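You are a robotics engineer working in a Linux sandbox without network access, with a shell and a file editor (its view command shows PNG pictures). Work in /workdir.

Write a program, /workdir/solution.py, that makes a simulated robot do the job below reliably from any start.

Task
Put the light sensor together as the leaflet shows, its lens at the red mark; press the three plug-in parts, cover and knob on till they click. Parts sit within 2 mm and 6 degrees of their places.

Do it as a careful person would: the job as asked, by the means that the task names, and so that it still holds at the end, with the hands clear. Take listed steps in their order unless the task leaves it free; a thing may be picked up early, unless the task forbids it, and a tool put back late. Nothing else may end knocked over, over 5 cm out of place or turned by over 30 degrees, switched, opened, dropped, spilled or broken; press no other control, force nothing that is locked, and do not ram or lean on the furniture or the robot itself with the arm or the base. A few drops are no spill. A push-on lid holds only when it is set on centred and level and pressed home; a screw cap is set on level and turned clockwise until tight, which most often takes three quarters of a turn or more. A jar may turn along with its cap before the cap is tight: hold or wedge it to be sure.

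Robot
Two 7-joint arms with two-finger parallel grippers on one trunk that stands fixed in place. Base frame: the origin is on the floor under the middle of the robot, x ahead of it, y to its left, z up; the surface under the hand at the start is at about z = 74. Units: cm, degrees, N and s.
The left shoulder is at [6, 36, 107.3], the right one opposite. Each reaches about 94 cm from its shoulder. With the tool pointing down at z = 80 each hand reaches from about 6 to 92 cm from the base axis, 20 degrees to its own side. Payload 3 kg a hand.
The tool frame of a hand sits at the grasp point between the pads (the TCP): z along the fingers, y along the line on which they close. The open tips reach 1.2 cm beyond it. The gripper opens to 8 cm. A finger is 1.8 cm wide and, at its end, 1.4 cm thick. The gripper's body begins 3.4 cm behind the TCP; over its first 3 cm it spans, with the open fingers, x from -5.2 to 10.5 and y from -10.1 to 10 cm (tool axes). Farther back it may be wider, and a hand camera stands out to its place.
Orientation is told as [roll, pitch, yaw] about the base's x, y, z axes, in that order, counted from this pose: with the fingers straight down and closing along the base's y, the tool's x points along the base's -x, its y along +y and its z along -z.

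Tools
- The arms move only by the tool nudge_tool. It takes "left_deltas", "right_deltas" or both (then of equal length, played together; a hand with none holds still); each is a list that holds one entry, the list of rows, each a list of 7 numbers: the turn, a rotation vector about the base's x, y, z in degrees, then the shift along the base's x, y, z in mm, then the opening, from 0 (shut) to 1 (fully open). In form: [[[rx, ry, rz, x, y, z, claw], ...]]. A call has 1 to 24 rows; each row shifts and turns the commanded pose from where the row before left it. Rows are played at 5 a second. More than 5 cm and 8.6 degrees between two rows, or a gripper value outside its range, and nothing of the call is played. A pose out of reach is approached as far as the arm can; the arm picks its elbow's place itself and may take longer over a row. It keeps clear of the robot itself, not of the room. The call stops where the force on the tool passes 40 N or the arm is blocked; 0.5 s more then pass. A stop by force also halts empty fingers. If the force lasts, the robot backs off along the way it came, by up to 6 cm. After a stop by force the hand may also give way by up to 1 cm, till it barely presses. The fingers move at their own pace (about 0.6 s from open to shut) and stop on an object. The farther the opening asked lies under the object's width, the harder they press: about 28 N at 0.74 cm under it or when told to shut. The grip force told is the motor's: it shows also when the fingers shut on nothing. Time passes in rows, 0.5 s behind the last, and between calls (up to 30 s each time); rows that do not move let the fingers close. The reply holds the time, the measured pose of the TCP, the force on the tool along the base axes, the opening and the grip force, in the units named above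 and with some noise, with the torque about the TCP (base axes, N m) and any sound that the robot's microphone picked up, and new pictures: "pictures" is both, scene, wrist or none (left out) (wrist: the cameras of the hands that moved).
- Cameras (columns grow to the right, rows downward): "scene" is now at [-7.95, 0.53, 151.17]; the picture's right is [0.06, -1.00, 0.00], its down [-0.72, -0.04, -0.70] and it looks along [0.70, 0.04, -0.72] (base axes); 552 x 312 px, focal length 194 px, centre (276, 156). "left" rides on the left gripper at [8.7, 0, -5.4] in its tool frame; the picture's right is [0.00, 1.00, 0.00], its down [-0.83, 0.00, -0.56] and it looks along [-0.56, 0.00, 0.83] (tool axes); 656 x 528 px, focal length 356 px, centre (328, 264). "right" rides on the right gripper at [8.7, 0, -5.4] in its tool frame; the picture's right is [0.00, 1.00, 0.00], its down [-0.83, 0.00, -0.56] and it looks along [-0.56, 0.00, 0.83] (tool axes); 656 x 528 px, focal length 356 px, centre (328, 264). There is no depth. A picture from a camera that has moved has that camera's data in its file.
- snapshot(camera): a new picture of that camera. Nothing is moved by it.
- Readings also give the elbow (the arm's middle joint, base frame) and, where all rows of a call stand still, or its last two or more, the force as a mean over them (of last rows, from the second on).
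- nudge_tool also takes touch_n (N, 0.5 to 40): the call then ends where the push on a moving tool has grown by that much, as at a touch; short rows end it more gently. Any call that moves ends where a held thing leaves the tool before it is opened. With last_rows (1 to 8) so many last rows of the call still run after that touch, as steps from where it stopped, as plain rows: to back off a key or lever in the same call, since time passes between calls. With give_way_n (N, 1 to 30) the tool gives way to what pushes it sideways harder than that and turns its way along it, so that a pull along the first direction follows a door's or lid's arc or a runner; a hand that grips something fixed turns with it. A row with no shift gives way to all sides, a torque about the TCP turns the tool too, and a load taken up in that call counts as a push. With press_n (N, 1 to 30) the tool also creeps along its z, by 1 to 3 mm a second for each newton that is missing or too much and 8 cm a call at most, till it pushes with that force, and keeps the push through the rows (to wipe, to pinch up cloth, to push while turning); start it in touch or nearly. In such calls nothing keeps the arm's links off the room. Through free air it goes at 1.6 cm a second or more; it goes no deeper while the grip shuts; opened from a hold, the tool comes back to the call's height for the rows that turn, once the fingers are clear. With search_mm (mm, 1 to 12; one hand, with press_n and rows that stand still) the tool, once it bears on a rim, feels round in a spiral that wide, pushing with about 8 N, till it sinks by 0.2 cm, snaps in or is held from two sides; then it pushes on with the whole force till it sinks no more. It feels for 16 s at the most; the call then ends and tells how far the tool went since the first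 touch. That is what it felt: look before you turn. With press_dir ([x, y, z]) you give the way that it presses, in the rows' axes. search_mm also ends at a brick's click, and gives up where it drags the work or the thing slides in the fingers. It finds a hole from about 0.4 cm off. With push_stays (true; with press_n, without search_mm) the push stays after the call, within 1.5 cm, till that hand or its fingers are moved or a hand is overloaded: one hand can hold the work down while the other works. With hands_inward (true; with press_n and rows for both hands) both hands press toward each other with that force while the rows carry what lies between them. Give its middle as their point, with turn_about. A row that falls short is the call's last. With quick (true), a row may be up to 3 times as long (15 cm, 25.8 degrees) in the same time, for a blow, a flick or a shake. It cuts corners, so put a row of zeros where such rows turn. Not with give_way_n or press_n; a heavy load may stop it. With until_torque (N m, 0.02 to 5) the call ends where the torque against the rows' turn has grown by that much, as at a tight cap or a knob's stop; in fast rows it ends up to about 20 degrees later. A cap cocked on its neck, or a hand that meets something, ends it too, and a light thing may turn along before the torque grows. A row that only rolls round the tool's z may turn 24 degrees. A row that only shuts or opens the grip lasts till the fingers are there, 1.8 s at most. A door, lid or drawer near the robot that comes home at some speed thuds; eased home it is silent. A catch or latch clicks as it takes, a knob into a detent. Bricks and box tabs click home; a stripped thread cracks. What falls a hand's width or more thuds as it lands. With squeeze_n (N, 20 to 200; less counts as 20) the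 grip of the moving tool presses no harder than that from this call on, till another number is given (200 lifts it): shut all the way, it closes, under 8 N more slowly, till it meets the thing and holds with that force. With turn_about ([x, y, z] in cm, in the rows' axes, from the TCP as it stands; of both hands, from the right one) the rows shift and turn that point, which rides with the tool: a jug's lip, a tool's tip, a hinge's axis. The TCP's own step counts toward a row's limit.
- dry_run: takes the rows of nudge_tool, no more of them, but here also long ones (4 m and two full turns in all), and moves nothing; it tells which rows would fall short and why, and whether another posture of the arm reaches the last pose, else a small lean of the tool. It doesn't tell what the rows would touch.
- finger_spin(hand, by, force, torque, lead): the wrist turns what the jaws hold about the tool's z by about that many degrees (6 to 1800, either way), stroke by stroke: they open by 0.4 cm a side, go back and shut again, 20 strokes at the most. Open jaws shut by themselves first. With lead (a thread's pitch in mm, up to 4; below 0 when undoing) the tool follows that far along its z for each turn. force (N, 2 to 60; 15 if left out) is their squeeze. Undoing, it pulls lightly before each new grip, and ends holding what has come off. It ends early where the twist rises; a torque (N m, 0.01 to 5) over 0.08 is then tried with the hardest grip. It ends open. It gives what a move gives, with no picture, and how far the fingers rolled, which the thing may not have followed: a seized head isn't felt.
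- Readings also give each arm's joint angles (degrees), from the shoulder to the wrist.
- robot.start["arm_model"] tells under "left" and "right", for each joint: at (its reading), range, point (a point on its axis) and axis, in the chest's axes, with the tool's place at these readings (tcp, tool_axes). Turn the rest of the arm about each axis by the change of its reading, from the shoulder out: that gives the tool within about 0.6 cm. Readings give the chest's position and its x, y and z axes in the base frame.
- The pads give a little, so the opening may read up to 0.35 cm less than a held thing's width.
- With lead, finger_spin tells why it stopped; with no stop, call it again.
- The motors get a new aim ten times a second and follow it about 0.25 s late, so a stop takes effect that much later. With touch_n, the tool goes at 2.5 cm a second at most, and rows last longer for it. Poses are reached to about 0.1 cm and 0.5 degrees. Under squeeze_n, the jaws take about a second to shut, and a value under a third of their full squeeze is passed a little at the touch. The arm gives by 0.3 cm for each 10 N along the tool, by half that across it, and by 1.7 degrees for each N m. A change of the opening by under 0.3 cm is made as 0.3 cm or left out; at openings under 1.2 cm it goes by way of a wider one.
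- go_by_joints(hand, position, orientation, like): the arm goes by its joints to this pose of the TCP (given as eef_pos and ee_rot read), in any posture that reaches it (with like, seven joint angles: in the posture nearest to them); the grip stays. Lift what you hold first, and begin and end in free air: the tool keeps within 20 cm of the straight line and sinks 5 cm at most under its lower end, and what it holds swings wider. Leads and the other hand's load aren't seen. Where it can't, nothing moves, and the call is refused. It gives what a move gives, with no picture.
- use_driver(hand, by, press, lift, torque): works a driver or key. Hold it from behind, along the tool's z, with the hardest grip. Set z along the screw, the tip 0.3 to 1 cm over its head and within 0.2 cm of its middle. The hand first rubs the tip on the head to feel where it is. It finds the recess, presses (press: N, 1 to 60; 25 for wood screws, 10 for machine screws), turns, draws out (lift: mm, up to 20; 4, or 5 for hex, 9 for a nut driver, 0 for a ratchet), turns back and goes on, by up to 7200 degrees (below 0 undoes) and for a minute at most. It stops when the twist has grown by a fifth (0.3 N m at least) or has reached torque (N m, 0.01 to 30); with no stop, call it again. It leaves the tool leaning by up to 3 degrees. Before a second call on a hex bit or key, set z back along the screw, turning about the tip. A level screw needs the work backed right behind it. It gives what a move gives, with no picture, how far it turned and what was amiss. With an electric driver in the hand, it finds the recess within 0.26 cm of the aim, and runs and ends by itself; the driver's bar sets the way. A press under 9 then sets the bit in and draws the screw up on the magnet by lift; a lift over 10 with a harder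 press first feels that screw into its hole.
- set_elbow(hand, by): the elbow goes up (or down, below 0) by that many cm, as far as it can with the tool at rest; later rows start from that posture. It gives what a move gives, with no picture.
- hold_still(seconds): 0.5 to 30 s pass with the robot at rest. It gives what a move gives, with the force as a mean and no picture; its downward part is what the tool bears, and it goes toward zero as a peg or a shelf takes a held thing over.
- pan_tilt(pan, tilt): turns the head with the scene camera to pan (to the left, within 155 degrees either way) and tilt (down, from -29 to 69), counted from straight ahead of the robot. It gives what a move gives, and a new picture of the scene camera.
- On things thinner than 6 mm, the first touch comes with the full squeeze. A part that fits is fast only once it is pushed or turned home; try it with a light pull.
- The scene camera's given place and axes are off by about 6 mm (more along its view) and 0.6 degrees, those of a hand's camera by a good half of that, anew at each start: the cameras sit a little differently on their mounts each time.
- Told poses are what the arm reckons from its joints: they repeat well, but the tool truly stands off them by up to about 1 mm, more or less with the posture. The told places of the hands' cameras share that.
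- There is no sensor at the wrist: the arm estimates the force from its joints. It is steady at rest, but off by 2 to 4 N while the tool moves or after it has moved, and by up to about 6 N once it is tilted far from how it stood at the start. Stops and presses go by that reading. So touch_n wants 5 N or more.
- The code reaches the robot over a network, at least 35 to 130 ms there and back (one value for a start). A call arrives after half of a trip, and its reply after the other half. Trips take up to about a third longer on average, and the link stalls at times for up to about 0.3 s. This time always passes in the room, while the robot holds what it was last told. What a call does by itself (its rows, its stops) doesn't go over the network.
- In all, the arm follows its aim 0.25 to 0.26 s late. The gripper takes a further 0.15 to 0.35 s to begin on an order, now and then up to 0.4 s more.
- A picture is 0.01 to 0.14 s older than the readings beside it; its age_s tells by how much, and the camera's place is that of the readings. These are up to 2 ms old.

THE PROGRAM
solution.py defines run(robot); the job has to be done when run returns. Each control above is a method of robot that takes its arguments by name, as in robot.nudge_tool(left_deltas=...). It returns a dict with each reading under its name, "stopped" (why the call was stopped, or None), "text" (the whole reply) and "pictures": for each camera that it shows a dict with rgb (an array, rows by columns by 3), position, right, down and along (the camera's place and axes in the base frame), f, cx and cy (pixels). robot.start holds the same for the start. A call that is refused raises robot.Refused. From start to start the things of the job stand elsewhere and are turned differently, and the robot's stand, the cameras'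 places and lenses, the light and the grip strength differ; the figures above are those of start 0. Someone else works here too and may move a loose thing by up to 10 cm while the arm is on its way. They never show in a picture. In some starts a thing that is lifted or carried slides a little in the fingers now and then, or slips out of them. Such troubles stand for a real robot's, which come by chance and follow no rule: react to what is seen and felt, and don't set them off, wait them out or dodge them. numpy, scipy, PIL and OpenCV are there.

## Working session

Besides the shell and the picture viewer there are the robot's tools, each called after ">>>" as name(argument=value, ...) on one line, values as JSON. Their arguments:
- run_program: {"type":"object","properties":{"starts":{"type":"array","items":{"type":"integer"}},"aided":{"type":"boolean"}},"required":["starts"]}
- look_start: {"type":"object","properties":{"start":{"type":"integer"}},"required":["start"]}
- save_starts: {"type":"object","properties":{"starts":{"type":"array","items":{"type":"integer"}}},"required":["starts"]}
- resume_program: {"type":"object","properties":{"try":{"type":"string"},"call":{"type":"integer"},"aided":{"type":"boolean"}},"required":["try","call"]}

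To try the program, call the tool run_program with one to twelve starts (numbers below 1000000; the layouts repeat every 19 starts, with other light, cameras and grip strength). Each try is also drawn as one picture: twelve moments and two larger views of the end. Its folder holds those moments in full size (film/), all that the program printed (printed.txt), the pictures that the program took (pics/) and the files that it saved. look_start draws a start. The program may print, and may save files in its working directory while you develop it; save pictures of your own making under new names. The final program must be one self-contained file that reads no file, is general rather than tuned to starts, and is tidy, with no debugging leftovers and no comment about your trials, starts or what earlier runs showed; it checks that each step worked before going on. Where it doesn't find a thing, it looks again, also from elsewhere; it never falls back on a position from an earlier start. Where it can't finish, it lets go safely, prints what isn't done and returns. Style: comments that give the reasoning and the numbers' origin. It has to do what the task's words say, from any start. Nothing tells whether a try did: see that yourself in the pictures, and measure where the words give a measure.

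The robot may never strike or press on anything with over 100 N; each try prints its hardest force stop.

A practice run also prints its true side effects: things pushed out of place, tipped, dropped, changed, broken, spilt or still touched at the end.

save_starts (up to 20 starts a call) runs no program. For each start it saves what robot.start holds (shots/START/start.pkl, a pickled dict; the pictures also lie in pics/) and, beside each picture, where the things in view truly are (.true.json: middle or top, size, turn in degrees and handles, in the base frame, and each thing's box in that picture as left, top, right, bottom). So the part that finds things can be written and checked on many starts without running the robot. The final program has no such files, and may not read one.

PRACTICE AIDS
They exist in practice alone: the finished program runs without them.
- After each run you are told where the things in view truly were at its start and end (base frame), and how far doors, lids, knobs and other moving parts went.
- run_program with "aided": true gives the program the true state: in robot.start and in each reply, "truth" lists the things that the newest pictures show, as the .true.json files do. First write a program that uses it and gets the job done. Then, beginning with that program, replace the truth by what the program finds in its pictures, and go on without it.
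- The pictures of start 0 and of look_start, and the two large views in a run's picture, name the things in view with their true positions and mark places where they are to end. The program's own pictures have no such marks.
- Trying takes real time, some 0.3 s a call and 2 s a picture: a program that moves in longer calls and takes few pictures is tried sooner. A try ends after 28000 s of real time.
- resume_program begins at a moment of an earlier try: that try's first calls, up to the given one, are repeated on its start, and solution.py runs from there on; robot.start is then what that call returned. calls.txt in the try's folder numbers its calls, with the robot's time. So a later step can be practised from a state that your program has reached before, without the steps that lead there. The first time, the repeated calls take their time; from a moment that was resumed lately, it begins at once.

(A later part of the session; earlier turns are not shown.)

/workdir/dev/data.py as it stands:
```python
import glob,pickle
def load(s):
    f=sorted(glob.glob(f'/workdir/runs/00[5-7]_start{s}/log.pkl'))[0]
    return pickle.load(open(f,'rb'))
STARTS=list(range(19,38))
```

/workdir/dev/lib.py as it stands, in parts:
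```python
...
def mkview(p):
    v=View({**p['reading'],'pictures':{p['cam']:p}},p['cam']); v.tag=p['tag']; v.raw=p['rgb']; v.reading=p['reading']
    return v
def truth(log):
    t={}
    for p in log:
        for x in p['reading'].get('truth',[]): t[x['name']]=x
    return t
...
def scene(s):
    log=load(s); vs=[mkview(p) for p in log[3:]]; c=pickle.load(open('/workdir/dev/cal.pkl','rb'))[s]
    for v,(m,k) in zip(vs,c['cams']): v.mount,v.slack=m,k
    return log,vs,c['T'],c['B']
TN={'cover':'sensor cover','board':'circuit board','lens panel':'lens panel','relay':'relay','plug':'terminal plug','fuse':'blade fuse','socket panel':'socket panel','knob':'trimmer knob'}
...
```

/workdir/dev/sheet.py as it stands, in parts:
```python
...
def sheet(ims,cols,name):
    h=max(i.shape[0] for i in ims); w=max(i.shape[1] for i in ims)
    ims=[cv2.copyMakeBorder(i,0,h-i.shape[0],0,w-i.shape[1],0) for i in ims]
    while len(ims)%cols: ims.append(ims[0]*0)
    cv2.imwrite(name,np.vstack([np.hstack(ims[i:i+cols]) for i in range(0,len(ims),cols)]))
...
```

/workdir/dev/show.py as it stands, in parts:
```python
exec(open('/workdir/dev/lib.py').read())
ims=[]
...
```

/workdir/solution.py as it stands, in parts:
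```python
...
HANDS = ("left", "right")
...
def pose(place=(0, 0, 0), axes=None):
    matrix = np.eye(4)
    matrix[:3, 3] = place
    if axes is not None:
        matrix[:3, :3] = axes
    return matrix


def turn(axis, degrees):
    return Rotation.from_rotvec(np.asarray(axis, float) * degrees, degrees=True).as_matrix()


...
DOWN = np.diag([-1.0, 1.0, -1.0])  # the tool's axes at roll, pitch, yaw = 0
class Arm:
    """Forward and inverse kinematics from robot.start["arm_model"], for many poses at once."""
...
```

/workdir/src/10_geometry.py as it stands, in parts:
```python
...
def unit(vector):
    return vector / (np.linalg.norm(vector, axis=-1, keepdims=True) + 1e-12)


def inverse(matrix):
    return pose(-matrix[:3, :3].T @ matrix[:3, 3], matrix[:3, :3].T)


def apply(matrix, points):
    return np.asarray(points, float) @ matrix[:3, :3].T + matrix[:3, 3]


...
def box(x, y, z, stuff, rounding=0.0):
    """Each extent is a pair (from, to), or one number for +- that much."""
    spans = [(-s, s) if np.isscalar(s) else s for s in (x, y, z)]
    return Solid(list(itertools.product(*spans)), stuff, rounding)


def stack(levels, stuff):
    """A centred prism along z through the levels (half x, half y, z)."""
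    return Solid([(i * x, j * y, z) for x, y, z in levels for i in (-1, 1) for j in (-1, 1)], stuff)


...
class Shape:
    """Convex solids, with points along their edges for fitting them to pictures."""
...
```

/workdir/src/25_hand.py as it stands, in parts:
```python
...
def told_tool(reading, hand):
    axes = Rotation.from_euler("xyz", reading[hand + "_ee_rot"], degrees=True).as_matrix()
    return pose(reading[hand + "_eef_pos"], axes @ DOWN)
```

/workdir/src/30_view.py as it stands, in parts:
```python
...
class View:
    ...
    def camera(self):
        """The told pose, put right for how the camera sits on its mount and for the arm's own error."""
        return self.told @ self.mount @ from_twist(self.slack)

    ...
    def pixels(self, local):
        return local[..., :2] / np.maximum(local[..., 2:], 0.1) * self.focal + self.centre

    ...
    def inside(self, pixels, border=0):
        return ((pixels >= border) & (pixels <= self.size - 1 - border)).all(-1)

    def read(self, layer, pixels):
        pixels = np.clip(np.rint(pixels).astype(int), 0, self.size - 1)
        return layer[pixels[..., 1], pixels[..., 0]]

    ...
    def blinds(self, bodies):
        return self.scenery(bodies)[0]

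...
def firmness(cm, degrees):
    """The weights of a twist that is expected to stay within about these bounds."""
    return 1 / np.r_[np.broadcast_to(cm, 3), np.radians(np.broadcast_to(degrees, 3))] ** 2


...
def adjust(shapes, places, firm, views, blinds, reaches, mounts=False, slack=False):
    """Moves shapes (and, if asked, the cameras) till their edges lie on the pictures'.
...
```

View /workdir/start0/pics/000_scene.png

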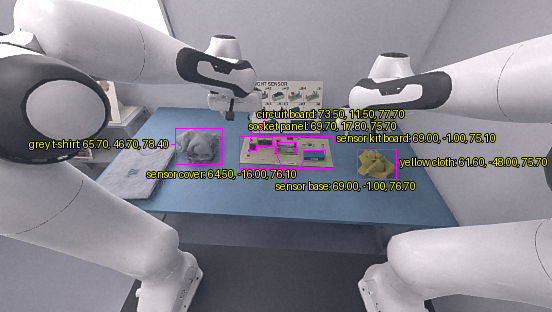

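```bash
cd /workdir; cat dev/show.py dev/sheet.py; cat > dev/top.py <<'E'
exec(open('/workdir/dev/lib.py').read())
ims=[]
for s in [int(a) for a in sys.argv[1:]]:
    log,vs,T,B=scene(s)
    xs=T[0,3]+np.arange(17,-14,-.05); ys=T[1,3]+np.arange(28,-28,-.05)
    vs=[v for v in vs if v.tag=='survey']
    bl=[v.blinds([]) for v in vs]
    grid=np.stack([*np.meshgrid(xs,ys,indexing='ij'),np.full((len(xs),len(ys)),75.6)],-1)
    best=np.zeros(grid.shape[:2])-9; im=np.zeros(grid.shape,'u1')
    for v,b in zip(vs,bl):
        loc=apply(inverse(v.camera),grid); px=v.pixels(loc); seen=v.inside(px)&(loc[...,2]<v.read(b,px))
        q=np.where(seen,unit(v.camera[:3,3]-grid)[...,2],-9)
        m=q>best; best[m]=q[m]; im[m]=v.read(v.raw,px)[m]
    im=cv2.resize(im[...,::-1],None,fx=.7,fy=.7,interpolation=cv2.INTER_AREA); cv2.putText(im,str(s),(5,25),0,.8,(0,0,255),2); ims.append(im)
while len(ims)%2: ims.append(ims[0]*0)
cv2.imwrite('v/a.png',np.vstack([np.hstack(ims[i:i+2]) for i in range(0,len(ims),2)]))
E
python dev/top.py 19 20 21 22 23 24
```

```text
exec(open('/workdir/dev/lib.py').read())
ims=[]
for a in sys.argv[1:]:
    s,name=a.split(':'); s=int(s); name=[n for n in MAIN_STUFF if n.startswith(name)][0]
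    log,vs,T,B=scene(s); tr=truth(log); found=pickle.load(open(f'dev/found{s}.pkl','rb')); fixed=[(SHAPES['tray'],T),(SHAPES['base'],B)]
    for v in vs: v.balance(fixed,None)
    c=np.array(tr[TN[name]]['centre']); S=Search(name,vs,fixed,T); S.focus(c,3)
    for v,bl,_ in S.sights:
        k=200/(2*SHAPES[name].radius*v.focal/np.linalg.norm(v.camera[:3,3]-c))
        ims.append(overlay(v,[(SHAPES[name],found[name])],c,280,240,k,bl)); raw=v.raw; v.raw=classmap(v); ims.append(overlay(v,[],c,280,240,k,gamma=1))
sheet(ims,6,'v/a.png')
import sys,cv2,pickle,numpy as np
def sheet(ims,cols,name):
    h=max(i.shape[0] for i in ims); w=max(i.shape[1] for i in ims)
    ims=[cv2.copyMakeBorder(i,0,h-i.shape[0],0,w-i.shape[1],0) for i in ims]
    while len(ims)%cols: ims.append(ims[0]*0)
    cv2.imwrite(name,np.vstack([np.hstack(ims[i:i+cols]) for i in range(0,len(ims),cols)]))
def proj(p,P):
    q=np.asarray(P,float)-p['position']; z=q@p['along']
    return np.stack([q@p['right']/z*p['f']+p['cx'],q@p['down']/z*p['f']+p['cy']],-1)
def crop(p,P,w,h,k,gamma=0.75):
    u,v=proj(p,P); M=np.array([[-k,0,k*u+w/2],[0,-k,k*v+h/2]],float)
    im=cv2.warpAffine(p['rgb'],M,(w,h),flags=cv2.INTER_CUBIC)[...,::-1]
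    return (255*(im/255.)**gamma).astype('u1')
```

View /workdir/v/a.png

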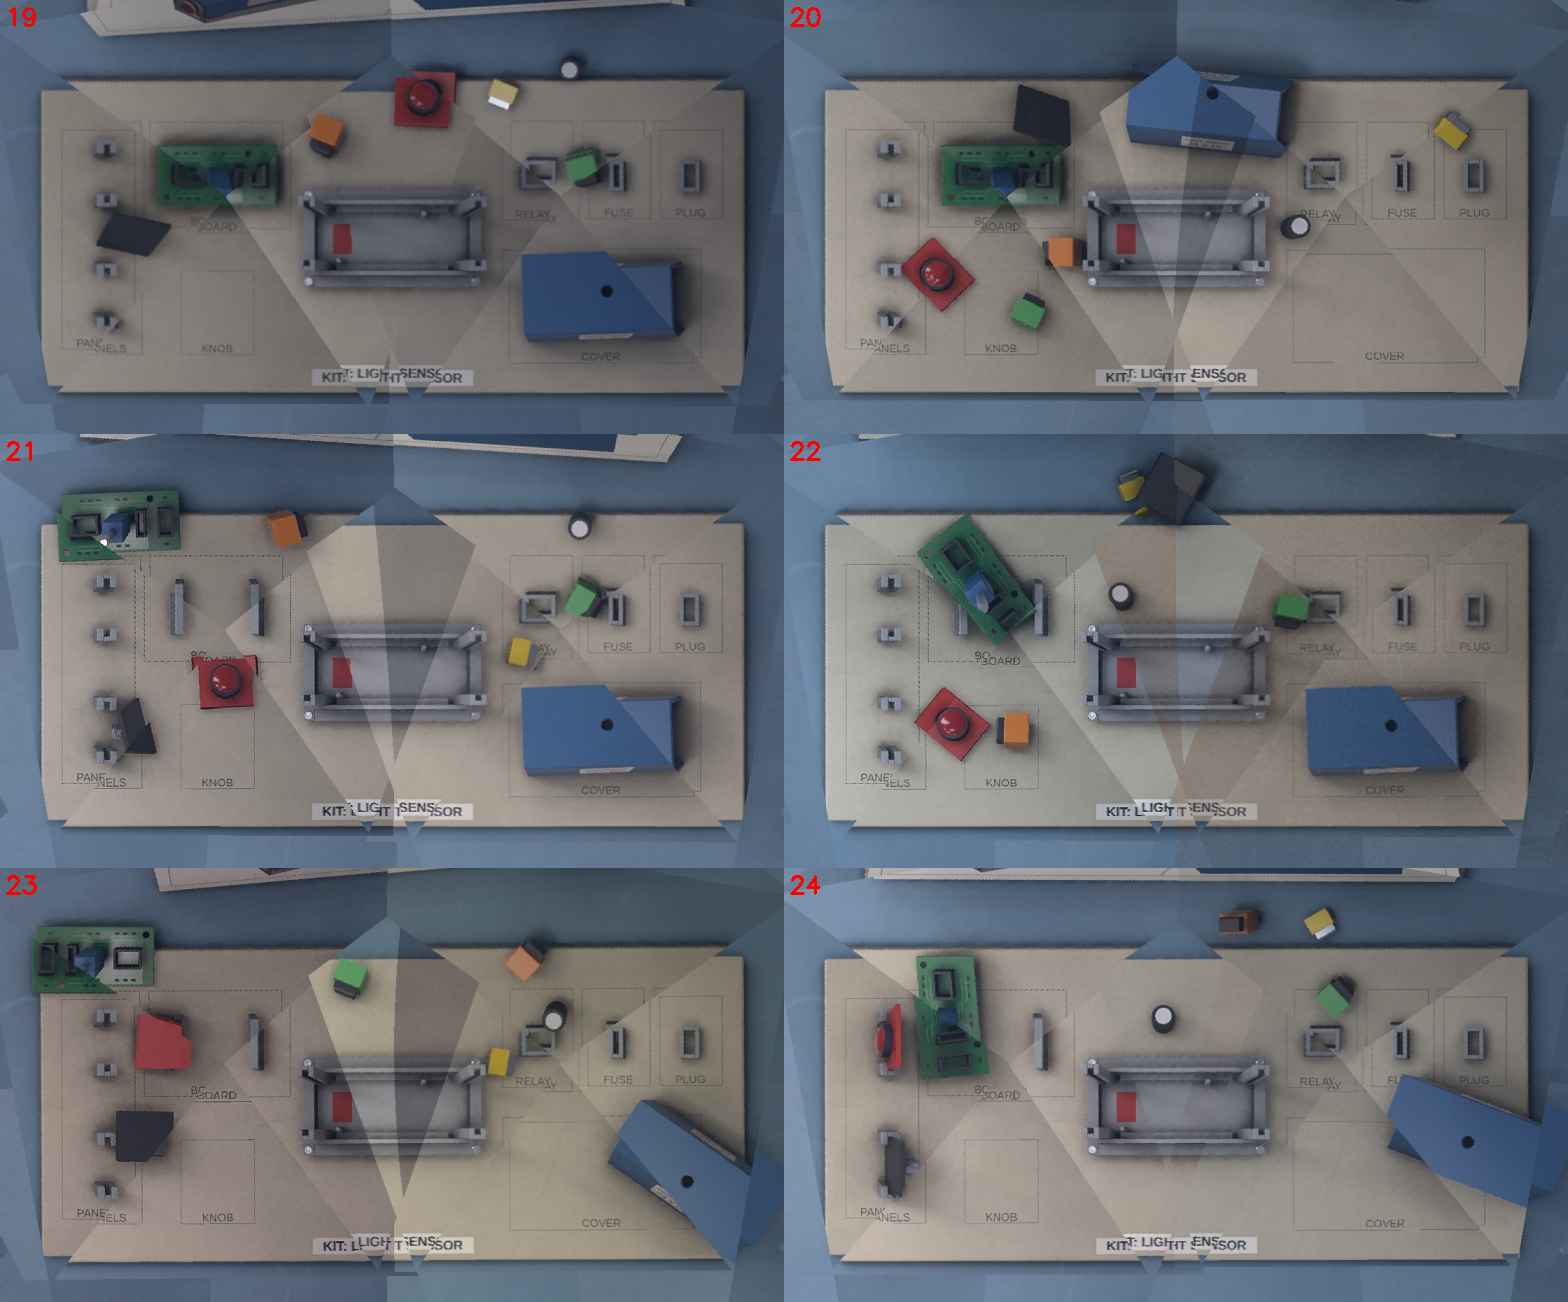

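```bash
cd /workdir; sed -i 's/fx=.7,fy=.7/fx=.55,fy=.55/; s/len(ims)%2/len(ims)%3/; s/ims\[i:i+2\]/ims[i:i+3]/; s/len(ims),2)/len(ims),3)/' dev/top.py; python dev/top.py 25 26 27 28 29 30 31 32 33 34 35 36 37; cat > dev/tt.py <<'E'
exec(open('/workdir/dev/lib.py').read())
for s in STARTS:
    log=load(s); tr=truth(log); k=np.array(tr['sensor kit board']['centre'])
    print(s,k[:2],' '.join(f"{n[:3]}({tr[t]['centre'][0]-k[0]:.0f},{tr[t]['centre'][1]-k[1]:.0f},t{tr[t].get('tilt',0):.0f})" for n,t in TN.items()))
print(tr['relay'])
E
python dev/tt.py
```

```text
19 [69. -1.] cov(-4,-15,t0) boa(4,12,t0) len(10,-2,t90) rel(7,5,t90) plu(5,-14,t90) fus(10,-8,t90) soc(1,19,t41) kno(12,-13,t0)
20 [69. -1.] cov(9,-2,t0) boa(4,12,t0) len(-2,17,t90) rel(-1,8,t90) plu(-5,10,t90) fus(8,-20,t90) soc(9,10,t41) kno(1,-8,t0)
21 [64. -1.] cov(-4,-15,t0) boa(10,20,t0) len(-0,12,t90) rel(10,8,t90) plu(5,-14,t90) fus(1,-10,t90) soc(-4,19,t41) kno(10,-13,t0)
22 [64.  9.] cov(-4,-15,t0) boa(7,14,t10) len(-4,16,t90) rel(-4,12,t90) plu(4,-8,t90) fus(13,2,t90) soc(13,0,t90) kno(5,4,t0)
23 [64. -1.] cov(-5,-21,t0) boa(11,21,t0) len(5,16,t65) rel(10,-10,t90) plu(9,3,t90) fus(3,-8,t90) soc(-2,18,t90) kno(6,-12,t0)
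24 [69. -6.] cov(-2,-21,t0) boa(6,17,t14) len(4,21,t2) rel(13,-4,t180) plu(8,-11,t90) fus(13,-10,t90) soc(-4,20,t2) kno(6,1,t0)
25 [64. -1.] cov(-3,-13,t0) boa(-1,13,t0) len(10,17,t90) rel(9,-16,t90) plu(8,-6,t90) fus(12,-20,t90) soc(9,2,t41) kno(12,12,t90)
26 [64.  9.] cov(-4,-18,t0) boa(4,12,t0) len(1,21,t10) rel(10,-17,t90) plu(8,0,t90) fus(12,4,t90) soc(-3,16,t41) kno(-5,-9,t0)
27 [64. -1.] cov(-3,-19,t0) boa(10,6,t10) len(10,16,t90) rel(12,-4,t61) plu(3,-19,t90) fus(7,-15,t90) soc(-4,16,t41) kno(7,-6,t0)
28 [69.  4.] cov(-4,-11,t0) boa(6,12,t0) len(10,-4,t90) rel(7,4,t90) plu(0,-19,t90) fus(11,7,t90) soc(-6,18,t41) kno(5,1,t0)
29 [64. -6.] cov(-3,-17,t0) boa(10,-1,t0) len(6,13,t90) rel(-1,15,t90) plu(7,-12,t90) fus(2,-10,t90) soc(-3,11,t41) kno(11,8,t0)
30 [69. -1.] cov(-5,-20,t0) boa(-4,13,t0) len(5,18,t90) rel(5,4,t90) plu(9,-2,t90) fus(10,-22,t90) soc(9,15,t41) kno(9,-13,t0)
31 [69.  4.] cov(-4,-20,t0) boa(6,14,t10) len(8,6,t90) rel(-2,10,t90) plu(13,-8,t90) fus(6,-6,t90) soc(-4,20,t2) kno(3,-10,t0)
32 [74. -1.] cov(-1,-13,t0) boa(4,12,t0) len(4,21,t2) rel(7,-16,t90) plu(2,-19,t90) fus(10,9,t90) soc(-3,14,t41) kno(6,-5,t0)
33 [64. -1.] cov(-4,-21,t0) boa(9,16,t10) len(6,-1,t90) rel(11,-11,t90) plu(9,-14,t90) fus(6,-13,t90) soc(1,15,t41) kno(6,8,t0)
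34 [69.  4.] cov(-4,-16,t0) boa(-1,12,t0) len(11,-4,t90) rel(13,10,t90) plu(11,1,t90) fus(10,-9,t90) soc(-4,20,t2) kno(-5,7,t0)
35 [69.  4.] cov(-3,-21,t0) boa(4,12,t0) len(-5,2,t90) rel(-2,-11,t90) plu(12,-3,t72) fus(5,-7,t90) soc(10,11,t41) kno(6,5,t0)
36 [64.  4.] cov(-4,-14,t0) boa(1,13,t7) len(10,4,t90) rel(7,-11,t90) plu(12,-17,t90) fus(9,-18,t90) soc(8,-7,t41) kno(-5,18,t0)
37 [64. -1.] cov(-5,-18,t0) boa(4,12,t0) len(-2,17,t90) rel(8,1,t90) plu(4,-8,t90) fus(8,-14,t90) soc(15,21,t141) kno(-2,9,t0)
{'name': 'relay', 'centre': [71.9, 0.4, 75.5], 'size': [2.0, 1.5, 2.3], 'yaw': -47.0, 'tilt': 90, 'foot_top_z': [74.8, 76.3]}
```

View /workdir/v/a.png

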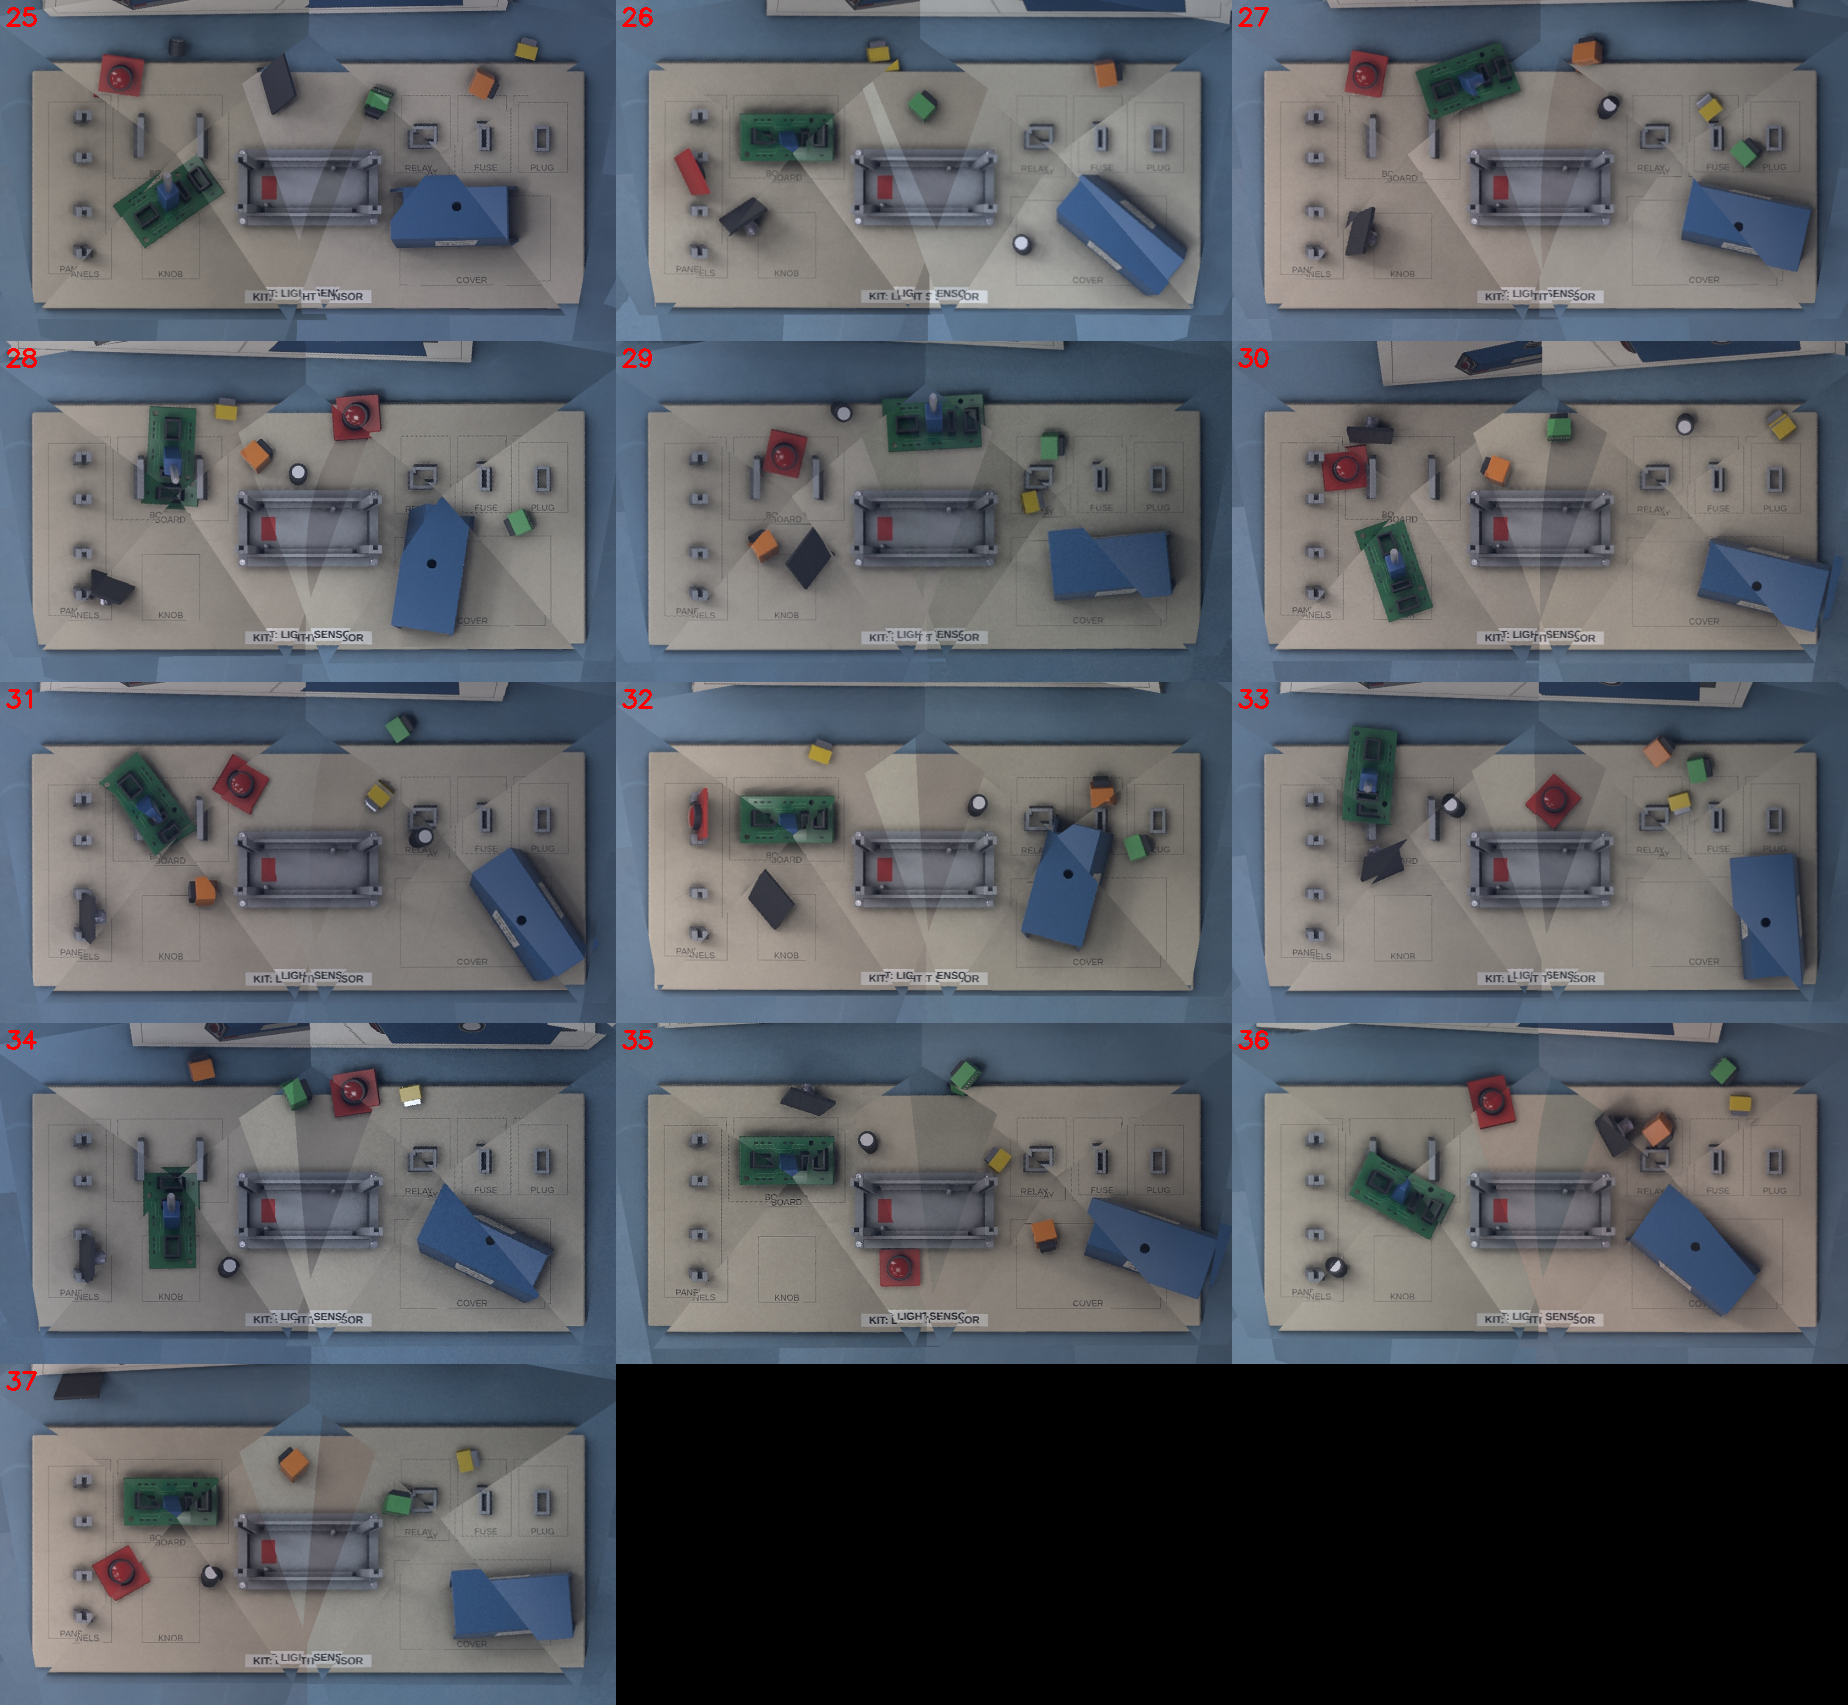

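```bash
cd /workdir; cat > dev/mk.sh <<'E'
#!/bin/bash
cat /workdir/src/*.py "$@" > /workdir/solution.py
E
chmod +x dev/mk.sh
cat > dev/e5.py <<'E'


import pickle
def run(robot):
    np.set_printoptions(precision=3,suppress=True,linewidth=200)
    st=robot.start; arms={h:Arm(st,h) for h in HANDS}; S={'last':st}; log=[]; claw={'left':1,'right':1}; h='left'
    dg=np.r_[1,1,1,57.3,57.3,57.3]
    def keep(r,tag):
        for c,p in r['pictures'].items():
            p=dict(p); p.update(tag=tag,cam=c,reading={k:v for k,v in r.items() if k!='pictures'}); log.append(p)
    def tool(): return told_tool(S['last'],h)
    def nud(rows,tag=None,**kw):
        r=robot.nudge_tool(**{h+'_deltas':[[list(map(float,x))+[claw[h]] for x in rows]]},**kw,**({'pictures':'wrist'} if tag else {})); S['last']=r
        if tag: keep(r,tag)
        return r
    def err(G): T=tool(); return np.r_[G[:3,3]-T[:3,3],Rotation.from_matrix(G[:3,:3]@T[:3,:3].T).as_rotvec(degrees=True)]
    def line(G,step=3,**kw):
        e=err(G); n=int(max(np.linalg.norm(e[:3])/step,np.linalg.norm(e[3:])/7))+1
        return nud([np.r_[e[3:],e[:3]*10]/n]*n,**kw)
    def rep(tag): r=S['last']; print(tag,r['t'],r[h+'_eef_pos'],r[h+'_ee_rot'],r[h+'_force'],r.get(h+'_mean force'),r[h+'_grip_width'],r[h+'_grip_force'],r['stopped'])
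    G=pose((62.5,5,84),turn(Z,-60)@DOWN)
    for i in range(4): line(G); print('err',err(G))
    nud([[0]*6]*3,'a'); print('still',err(G))
    for d in (.3,.3,.3,-.3,-.3,-.3):
        nud([[0,0,0,d,0,0]]); print('small',d,err(G))
    for c in (0,.25):
        claw[h]=c; nud([[0]*6]*4); rep('claw')
        G=pose((62.5,5,76.4),turn(Z,-60)@DOWN); line(G); line(G); nud([[0]*6]*3,'hover'); rep('hover')
        for i in range(9):
            nud([[0,0,0,0,0,-1]]+[[0]*6]*3); rep('down')
        nud([[0]*6]*3,'pressed'); rep('pressed')
        nud([[0,0,0,0,0,9]]+[[0]*6]*3); rep('up 9')
        r=nud([[0,0,0,0,0,-.7]]*20,touch_n=5); rep('touch'); print(r['text'])
        nud([[0]*6]*3); rep('rest')
        nud([[0,0,0,0,0,5]]+[[0]*6]*3); rep('up 5')
        r=nud([[0]*6]*10,press_n=15); rep('press'); print(r['text'])
        nud([[0]*6]*3); rep('rest')
        nud([[0,0,0,0,0,10]]+[[0]*6]*3); rep('up 10')
    claw[h]=1; nud([[0]*6]*4)
    for yaw in (-60,20,-140):
        G=pose((66,2,88),turn(Z,yaw)@DOWN); line(G); print('err',err(G)); nud([[0]*6]*2,'survey')
    pickle.dump(log,open('log.pkl','wb'))
E
dev/mk.sh dev/e5.py
```

```text
(no output)
```

>>> run_program(starts=[0], aided=true)

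```text
start 0: the program ran to its end; ended at 88 s after 60 calls; force stops 0; side effects: none; picture: runs/008_start0/film.png
truly, at the start (base frame, cm): lens panel middle [79.0, -3.2, 75.2], turned 179.0 degrees; socket panel middle [69.7, 17.8, 75.7], turned -12.0 degrees; circuit board middle [73.5, 11.5, 77.7], turned -90.0 degrees; relay middle [76.1, 3.7, 75.5], turned 68.0 degrees; blade fuse middle [79.0, -8.7, 75.1], turned -117.0 degrees; terminal plug middle [73.9, -14.6, 75.3], turned -165.0 degrees; sensor cover middle [64.5, -16.0, 76.1], turned -88.0 degrees; trimmer knob middle [80.9, -13.6, 74.6], turned 179.0 degrees; yellow cloth middle [61.6, -48.0, 75.7], its own corners [[71.7, -45.4, 74.8], [69.6, -53.5, 74.1], [56.4, -51.5, 74.1], [56.7, -37.9, 74.1]], 29% lying open; sensor base middle [69.0, -1.0, 76.7], turned -90.0 degrees; sensor kit board middle [69.0, -1.0, 75.1], turned -90.0 degrees; grey t-shirt middle [65.7, 46.7, 78.4], its own corners (two of the hem, then the upper outer ends) [[66.6, 37.3, 74.4], [63.8, 47.7, 74.2], [78.6, 38.6, 75.2], [59.8, 39.8, 74.1]], the middle of its top edge [69.0, 57.7, 74.4], 12% lying open
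truly, at the end (base frame, cm): lens panel middle [79.0, -3.2, 75.2], turned 179.0 degrees; socket panel middle [69.7, 17.7, 75.7], turned -12.0 degrees; circuit board middle [73.5, 11.5, 77.7], turned -90.0 degrees; relay middle [76.2, 3.7, 75.5], turned 68.0 degrees; blade fuse middle [79.1, -8.7, 75.1], turned -118.0 degrees; terminal plug middle [73.9, -14.6, 75.3], turned -165.0 degrees; sensor cover middle [64.5, -16.0, 76.1], turned -88.0 degrees; trimmer knob middle [80.9, -13.6, 74.6], turned 179.0 degrees; sensor base middle [69.0, -1.0, 76.7], turned -90.0 degrees; sensor kit board middle [69.0, -1.0, 75.1], turned -90.0 degrees; sensor leaflet middle [94.2, -0.1, 87.3], turned -87.0 degrees; yellow cloth middle [61.6, -48.0, 75.7], its own corners [[71.7, -45.4, 74.8], [69.6, -53.5, 74.1], [56.4, -51.5, 74.1], [56.7, -37.9, 74.1]], 29% lying open
e on the tool changed by as much as was asked; the commanded pose now lies on the row's line, as far along as the tool got
t: 64.5
left_eef_pos: [62.48, 4.99, 76.03]
left_ee_rot: [0.0, 0.0, -59.7]
left_force: [-1.1, 1.4, -0.3]
left_moment: [-0.08, -0.07, -0.01]
left_grip_width: 2.0
left_grip_force: 0.1
left_joint angles: [18.5, 44.4, 10.5, 103.0, -13.3, 33.7, -22.6]
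left_elbow: [32.02, 25.68, 124.21]
right_eef_pos: [48.36, -27.97, 104.68]
right_ee_rot: [0.0, 0.0, 0.0]
right_force: [0.5, 0.2, 1.1]
right_moment: [0.07, -0.04, -0.02]
right_grip_width: 8.0
right_grip_force: 0.1
right_joint angles: [5.6, -18.5, 4.9, 142.3, 1.9, 56.2, 9.2]
right_elbow: [3.69, -35.5, 139.9]
left joints allow a turn about the tool's z of: [210.0, -180.0]
chest position: [-0.02, -0.01, 107.29]
chest axes: [[1.0, 0.0, 0.0], [0.0, 1.0, 0.0], [0.0, 0.0, 1.0]]
head pan, tilt: [3.5, 45.8]
stopped in row 9 (left hand): the force on the tool changed by as much as was asked; the commanded pose now lies on the row's line, as far along as the tool got
rest 65.7 [62.49, 5.0, 76.03] [0.1, -0.1, -59.7] [-1.1, 1.5, -0.3] [-1.2, 1.38, -0.13] 2.0 0.0 None
up 5 67.1 [62.51, 4.98, 76.5] [0.1, -0.1, -59.7] [-0.8, 0.8, -1.0] [-0.8, 0.7, -0.88] 2.0 0.1 None
press 69.7 [62.5, 5.02, 76.02] [0.0, 0.0, -59.8] [-7.0, 5.4, 14.7] [-6.56, 4.98, 13.31] 2.0 0.2 None
t: 69.7
left_eef_pos: [62.5, 5.02, 76.02]
left_ee_rot: [0.0, 0.0, -59.8]
left_force: [-7.0, 5.4, 14.7]
left_mean force: [-6.56, 4.98, 13.31]
left_moment: [-0.11, -0.03, 0.04]
left_grip_width: 2.0
left_grip_force: 0.2
left_joint angles: [18.5, 44.5, 10.5, 102.9, -13.3, 33.8, -22.6]
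left_elbow: [32.0, 25.7, 124.09]
right_eef_pos: [48.32, -27.96, 104.7]
right_ee_rot: [0.0, 0.0, 0.0]
right_force: [0.4, 0.4, 0.8]
right_mean force: [0.49, 0.29, 0.84]
right_moment: [0.0, -0.04, -0.08]
right_grip_width: 8.0
right_grip_force: 0.0
right_joint angles: [5.6, -18.5, 4.9, 142.3, 1.9, 56.2, 9.2]
right_elbow: [3.69, -35.5, 139.9]
left joints allow a turn about the tool's z of: [210.0, -180.0]
chest position: [-0.06, 0.0, 107.29]
chest axes: [[1.0, 0.0, 0.0004], [0.0, 1.0, -0.0001], [-0.0004, 0.0001, 1.0]]
head pan, tilt: [3.5, 45.8]
rest 70.9 [62.5, 5.02, 76.02] [0.0, 0.0, -59.8] [-6.8, 5.2, 14.7] [-6.98, 5.34, 14.59] 2.0 0.2 None
up 10 72.3 [62.49, 4.99, 76.3] [0.1, -0.1, -59.7] [0.1, 0.5, -0.3] [-0.01, 0.57, -0.42] 2.0 0.2 None
err [ 0.03 -0.04 -0.02  0.    0.   -0.3 ]
err [-0.04   0.01  -0.04   0.478 -0.146  0.199]
err [ 0.01  -0.03  -0.04   0.153  0.129 -0.   ]
```

```bash
cd /workdir; grep -E '^(err|still|small|claw|hover|down|press|up|touch|rest|stopped)' runs/008_start0/printed.txt | cut -c1-130; cat > dev/a1.py <<'E'
exec(open('/workdir/dev/lib.py').read())
log=pickle.load(open('runs/008_start0/log.pkl','rb')); vs=[mkview(p) for p in log]
T=pose((69,-1,74.8))
SLAB=Shape([box(*TRAY_HALF,(-TRAY_THICKNESS,0),"tray")],0.5)
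bl=[v.blinds([]) for v in vs]
(T,),f0=adjust([SLAB],[T],[firmness(1,(.1,.1,2))],vs,bl,(8,8,6,4,3,2),mounts=True)
bl=[v.blinds([(SHAPES['tray'],T),(SHAPES['base'],T)]) for v in vs]
(T,B),f=adjust([SHAPES['tray'],SHAPES['base']],[T,T],[firmness(1,(.1,.1,2)),firmness(.2,(.1,.1,1))],vs,bl,(2,1.5,1,.7,.7,.7,.7),mounts=True,slack=True)
print(f,T[:3,3],B[:3,3])
for v in vs: print(v.tag,v.tool[:3,3],v.tools['left'][:3,3])
E
python dev/a1.py
```

```text
err [-0.1    0.05  -0.11  -0.186  0.124  0.3  ]
err [ 0.07  -0.03   0.12   0.237 -0.209 -0.2  ]
err [-0.03   0.    -0.01   0.187 -0.123 -0.2  ]
err [-0.02  -0.01   0.    -0.374  0.246 -0.199]
still [-0.02   0.01  -0.01  -0.287  0.296 -0.2  ]
small 0.3 [-0.02   0.01  -0.01  -0.287  0.296 -0.2  ]
small 0.3 [-0.01   0.01  -0.01  -0.287  0.296 -0.2  ]
small 0.3 [-0.08   0.03  -0.03  -0.287  0.296 -0.2  ]
small -0.3 [-0.07   0.03  -0.03  -0.374  0.246 -0.199]
small -0.3 [-0.07   0.02  -0.03  -0.374  0.246 -0.199]
small -0.3 [ 0.04   0.01   0.01  -0.374  0.246 -0.199]
claw 13.2 [62.47, 4.98, 84.0] [0.4, 0.2, -60.2] [1.3, 0.0, 0.1] [1.12, 0.08, -0.09] 0.0 21.3 None
hover 16.4 [62.42, 5.01, 76.33] [0.1, 0.0, -60.2] [0.0, 0.2, -0.2] [0.11, 0.17, -0.36] 0.0 21.4 None
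down 17.9 [62.42, 5.02, 76.23] [0.1, 0.0, -60.2] [-0.2, -0.9, -0.7] [-0.25, -0.76, -0.67] 0.0 20.5 None
down 19.3 [62.43, 5.0, 76.13] [0.1, 0.0, -60.2] [-0.4, -0.6, -0.2] [-0.43, -0.63, -0.16] 0.0 20.8 None
down 20.7 [62.43, 5.02, 76.03] [0.1, 0.0, -60.2] [-0.5, -0.4, 0.4] [-0.37, -0.38, 0.38] 0.0 20.7 None
down 22.1 [62.44, 5.02, 76.02] [0.1, 0.0, -60.2] [-0.7, -0.1, 3.0] [-0.79, 0.01, 2.59] 0.0 21.1 None
down 23.5 [62.44, 5.02, 76.02] [0.1, 0.0, -60.2] [-1.7, 0.6, 5.1] [-1.67, 0.6, 5.15] 0.0 21.1 None
down 24.9 [62.44, 5.02, 76.02] [0.1, 0.0, -60.2] [-2.4, 1.2, 7.3] [-2.56, 1.17, 7.28] 0.0 20.7 None
down 26.3 [62.44, 5.01, 76.02] [0.1, 0.0, -60.2] [-3.5, 1.8, 9.3] [-3.34, 1.67, 9.2] 0.0 21.2 None
down 27.8 [62.44, 5.01, 76.02] [0.1, 0.0, -60.2] [-4.3, 2.3, 11.5] [-4.25, 2.23, 11.36] 0.0 21.0 None
down 29.2 [62.44, 5.01, 76.02] [0.1, 0.0, -60.2] [-5.2, 2.7, 13.6] [-5.14, 2.8, 13.52] 0.0 21.2 None
pressed 30.4 [62.44, 5.01, 76.02] [0.1, 0.0, -60.2] [-5.1, 2.9, 13.8] [-5.14, 2.78, 13.63] 0.0 21.6 None
up 9 31.8 [62.43, 5.11, 76.31] [0.1, 0.0, -60.2] [0.2, 0.2, -2.1] [0.05, 0.32, -1.99] 0.0 20.8 None
touch 34.2 [62.45, 5.1, 76.03] [0.0, 0.0, -60.2] [-0.2, 0.5, -0.7] None 0.0 21.7 stopped in row 9 (left hand): the force on the to
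stopped in row 9 (left hand): the force on the tool changed by as much as was asked; the commanded pose now lies on the row's line
rest 35.4 [62.45, 5.1, 76.03] [0.1, 0.0, -60.2] [-0.1, 0.7, -0.7] [-0.18, 0.59, -0.54] 0.0 20.8 None
up 5 36.8 [62.44, 5.08, 76.49] [0.1, 0.0, -60.2] [-0.8, 1.3, -1.4] [-0.63, 1.21, -1.28] 0.0 21.4 None
press 39.4 [62.44, 5.09, 76.01] [0.1, 0.0, -60.2] [-6.3, 2.7, 13.7] [-6.07, 2.82, 13.36] 0.0 21.9 None
rest 40.6 [62.44, 5.08, 76.01] [0.1, 0.0, -60.2] [-7.0, 3.2, 15.9] [-6.87, 3.14, 15.31] 0.0 21.4 None
up 10 42.0 [62.47, 5.09, 76.31] [0.1, 0.0, -60.2] [-1.3, 0.0, -0.8] [-1.27, -0.07, -0.84] 0.0 21.6 None
claw 43.9 [62.47, 5.08, 76.32] [0.1, 0.0, -60.2] [-1.3, 0.0, -0.9] [-1.32, -0.03, -0.85] 2.0 0.0 None
hover 46.7 [62.48, 4.99, 76.35] [0.1, -0.1, -59.7] [0.0, 0.8, -1.1] [0.02, 0.82, -1.15] 2.0 0.0 None
down 48.1 [62.45, 4.98, 76.25] [0.1, -0.1, -59.7] [0.8, 0.9, -1.0] [0.83, 0.83, -1.02] 2.0 0.1 None
down 49.6 [62.47, 4.97, 76.16] [0.1, -0.1, -59.7] [-0.2, 1.3, -0.2] [-0.1, 1.33, -0.21] 2.0 0.0 None
down 51.0 [62.46, 4.99, 76.06] [0.1, -0.1, -59.7] [-0.1, 1.2, -0.2] [0.0, 1.15, -0.06] 2.0 0.0 None
down 52.4 [62.46, 4.99, 76.02] [0.0, 0.0, -59.7] [-0.6, 1.3, 1.3] [-0.83, 1.38, 1.17] 2.0 0.0 None
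down 53.8 [62.46, 5.03, 76.02] [0.0, 0.0, -59.7] [-2.0, 1.6, 4.7] [-1.15, 0.58, 3.47] 2.0 0.8 None
down 55.2 [62.46, 5.03, 76.02] [0.0, 0.0, -59.7] [-1.9, 1.7, 4.6] [-1.87, 1.59, 4.68] 2.0 0.1 None
down 56.6 [62.47, 5.03, 76.02] [0.0, 0.0, -59.7] [-2.9, 1.9, 6.8] [-2.7, 1.88, 6.73] 2.0 0.4 None
down 58.0 [62.47, 5.02, 76.02] [0.0, 0.0, -59.7] [-3.6, 2.4, 8.8] [-3.56, 2.43, 8.83] 2.0 0.2 None
down 59.5 [62.47, 5.02, 76.02] [0.0, 0.0, -59.7] [-4.4, 3.0, 11.1] [-4.42, 2.95, 10.92] 2.0 0.4 None
pressed 60.7 [62.47, 5.02, 76.02] [0.0, 0.0, -59.7] [-4.4, 3.0, 10.9] [-4.41, 2.93, 10.95] 2.0 0.5 None
up 9 62.1 [62.48, 4.99, 76.34] [0.1, -0.1, -59.7] [-0.8, 0.3, -1.1] [-0.94, 0.31, -1.08] 2.0 0.0 None
touch 64.5 [62.48, 4.99, 76.03] [0.0, 0.0, -59.7] [-1.1, 1.4, -0.3] None 2.0 0.1 stopped in row 9 (left hand): the force on the to
stopped in row 9 (left hand): the force on the tool changed by as much as was asked; the commanded pose now lies on the row's line
rest 65.7 [62.49, 5.0, 76.03] [0.1, -0.1, -59.7] [-1.1, 1.5, -0.3] [-1.2, 1.38, -0.13] 2.0 0.0 None
up 5 67.1 [62.51, 4.98, 76.5] [0.1, -0.1, -59.7] [-0.8, 0.8, -1.0] [-0.8, 0.7, -0.88] 2.0 0.1 None
press 69.7 [62.5, 5.02, 76.02] [0.0, 0.0, -59.8] [-7.0, 5.4, 14.7] [-6.56, 4.98, 13.31] 2.0 0.2 None
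rest 70.9 [62.5, 5.02, 76.02] [0.0, 0.0, -59.8] [-6.8, 5.2, 14.7] [-6.98, 5.34, 14.59] 2.0 0.2 None
up 10 72.3 [62.49, 4.99, 76.3] [0.1, -0.1, -59.7] [0.1, 0.5, -0.3] [-0.01, 0.57, -0.42] 2.0 0.2 None
err [ 0.03 -0.04 -0.02  0.    0.   -0.3 ]
err [-0.04   0.01  -0.04   0.478 -0.146  0.199]
err [ 0.01  -0.03  -0.04   0.153  0.129 -0.   ]
[0.677 0.754] [68.968 -1.038 74.916] [68.967 -1.025 74.954]
a [62.435  4.919 83.989] [62.52  4.99 84.01]
hover [62.379  4.92  76.321] [62.42  5.01 76.33]
pressed [62.386  4.912 76.024] [62.44  5.01 76.02]
hover [62.404  4.892 76.355] [62.48  4.99 76.35]
pressed [62.412  4.918 76.033] [62.47  5.02 76.02]
survey [65.818  1.981 88.097] [65.97  2.05 87.99]
survey [65.918  1.937 88.07 ] [66.03  1.98 88.02]
survey [65.896  1.969 88.151] [65.98  2.01 88.05]
```

```bash
cd /workdir; cat > dev/a2.py <<'E'
exec(open('/workdir/dev/lib.py').read())
for s in STARTS[:6]+[30,37]:
    log=load(s); tr=truth(log); k=np.array(tr['sensor kit board']['centre']); t=tr.get('sensor leaflet'); print(s,t and (np.array(t['centre'])-k,t['size'],t['yaw'],t.get('tilt'),t['foot_top_z']))
print({n:(t['size'],t['foot_top_z']) for n,t in tr.items() if 'cloth' in n or 'shirt' in n or n not in TN.values()})
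log=load(37); sheet([p['rgb'][::-1,::-1,::-1] if p['cam']!='scene' else p['rgb'][...,::-1] for p in [log[i] for i in (0,1,3,4,5,10)]],3,'v/a.png')
E
python dev/a2.py
```

```text
19 (array([25.2,  0.9, 12.2]), [42.0, 19.3, 26.5], -87.0, 0, [74.0, 100.5])
20 (array([28.2,  3.8, 12.2]), [42.0, 19.3, 26.5], -92.0, 0, [74.0, 100.5])
21 (array([25.8,  0.5, 12.2]), [42.0, 19.3, 26.5], -94.0, 0, [74.0, 100.5])
22 (array([27.1,  1.5, 12.2]), [42.0, 19.3, 26.5], -90.0, 0, [74.0, 100.5])
23 (array([26.7, -3.5, 12.2]), [42.0, 19.3, 26.5], -85.0, 0, [74.0, 100.5])
24 (array([25.7,  0.8, 12.2]), [42.0, 19.3, 26.5], -90.0, 0, [74.0, 100.5])
30 (array([23.9, -5.9, 12.2]), [42.0, 19.3, 26.5], -86.0, 0, [74.0, 100.5])
37 (array([26.6,  4.5, 12.2]), [42.0, 19.3, 26.5], -87.0, 0, [74.0, 100.5])Traceback (most recent call last):
  File "/workdir/dev/a2.py", line 4, in <module>
    print({n:(t['size'],t['foot_top_z']) for n,t in tr.items() if 'cloth' in n or 'shirt' in n or n not in TN.values()})
              ~^^^^^^^^
KeyError: 'size'
```

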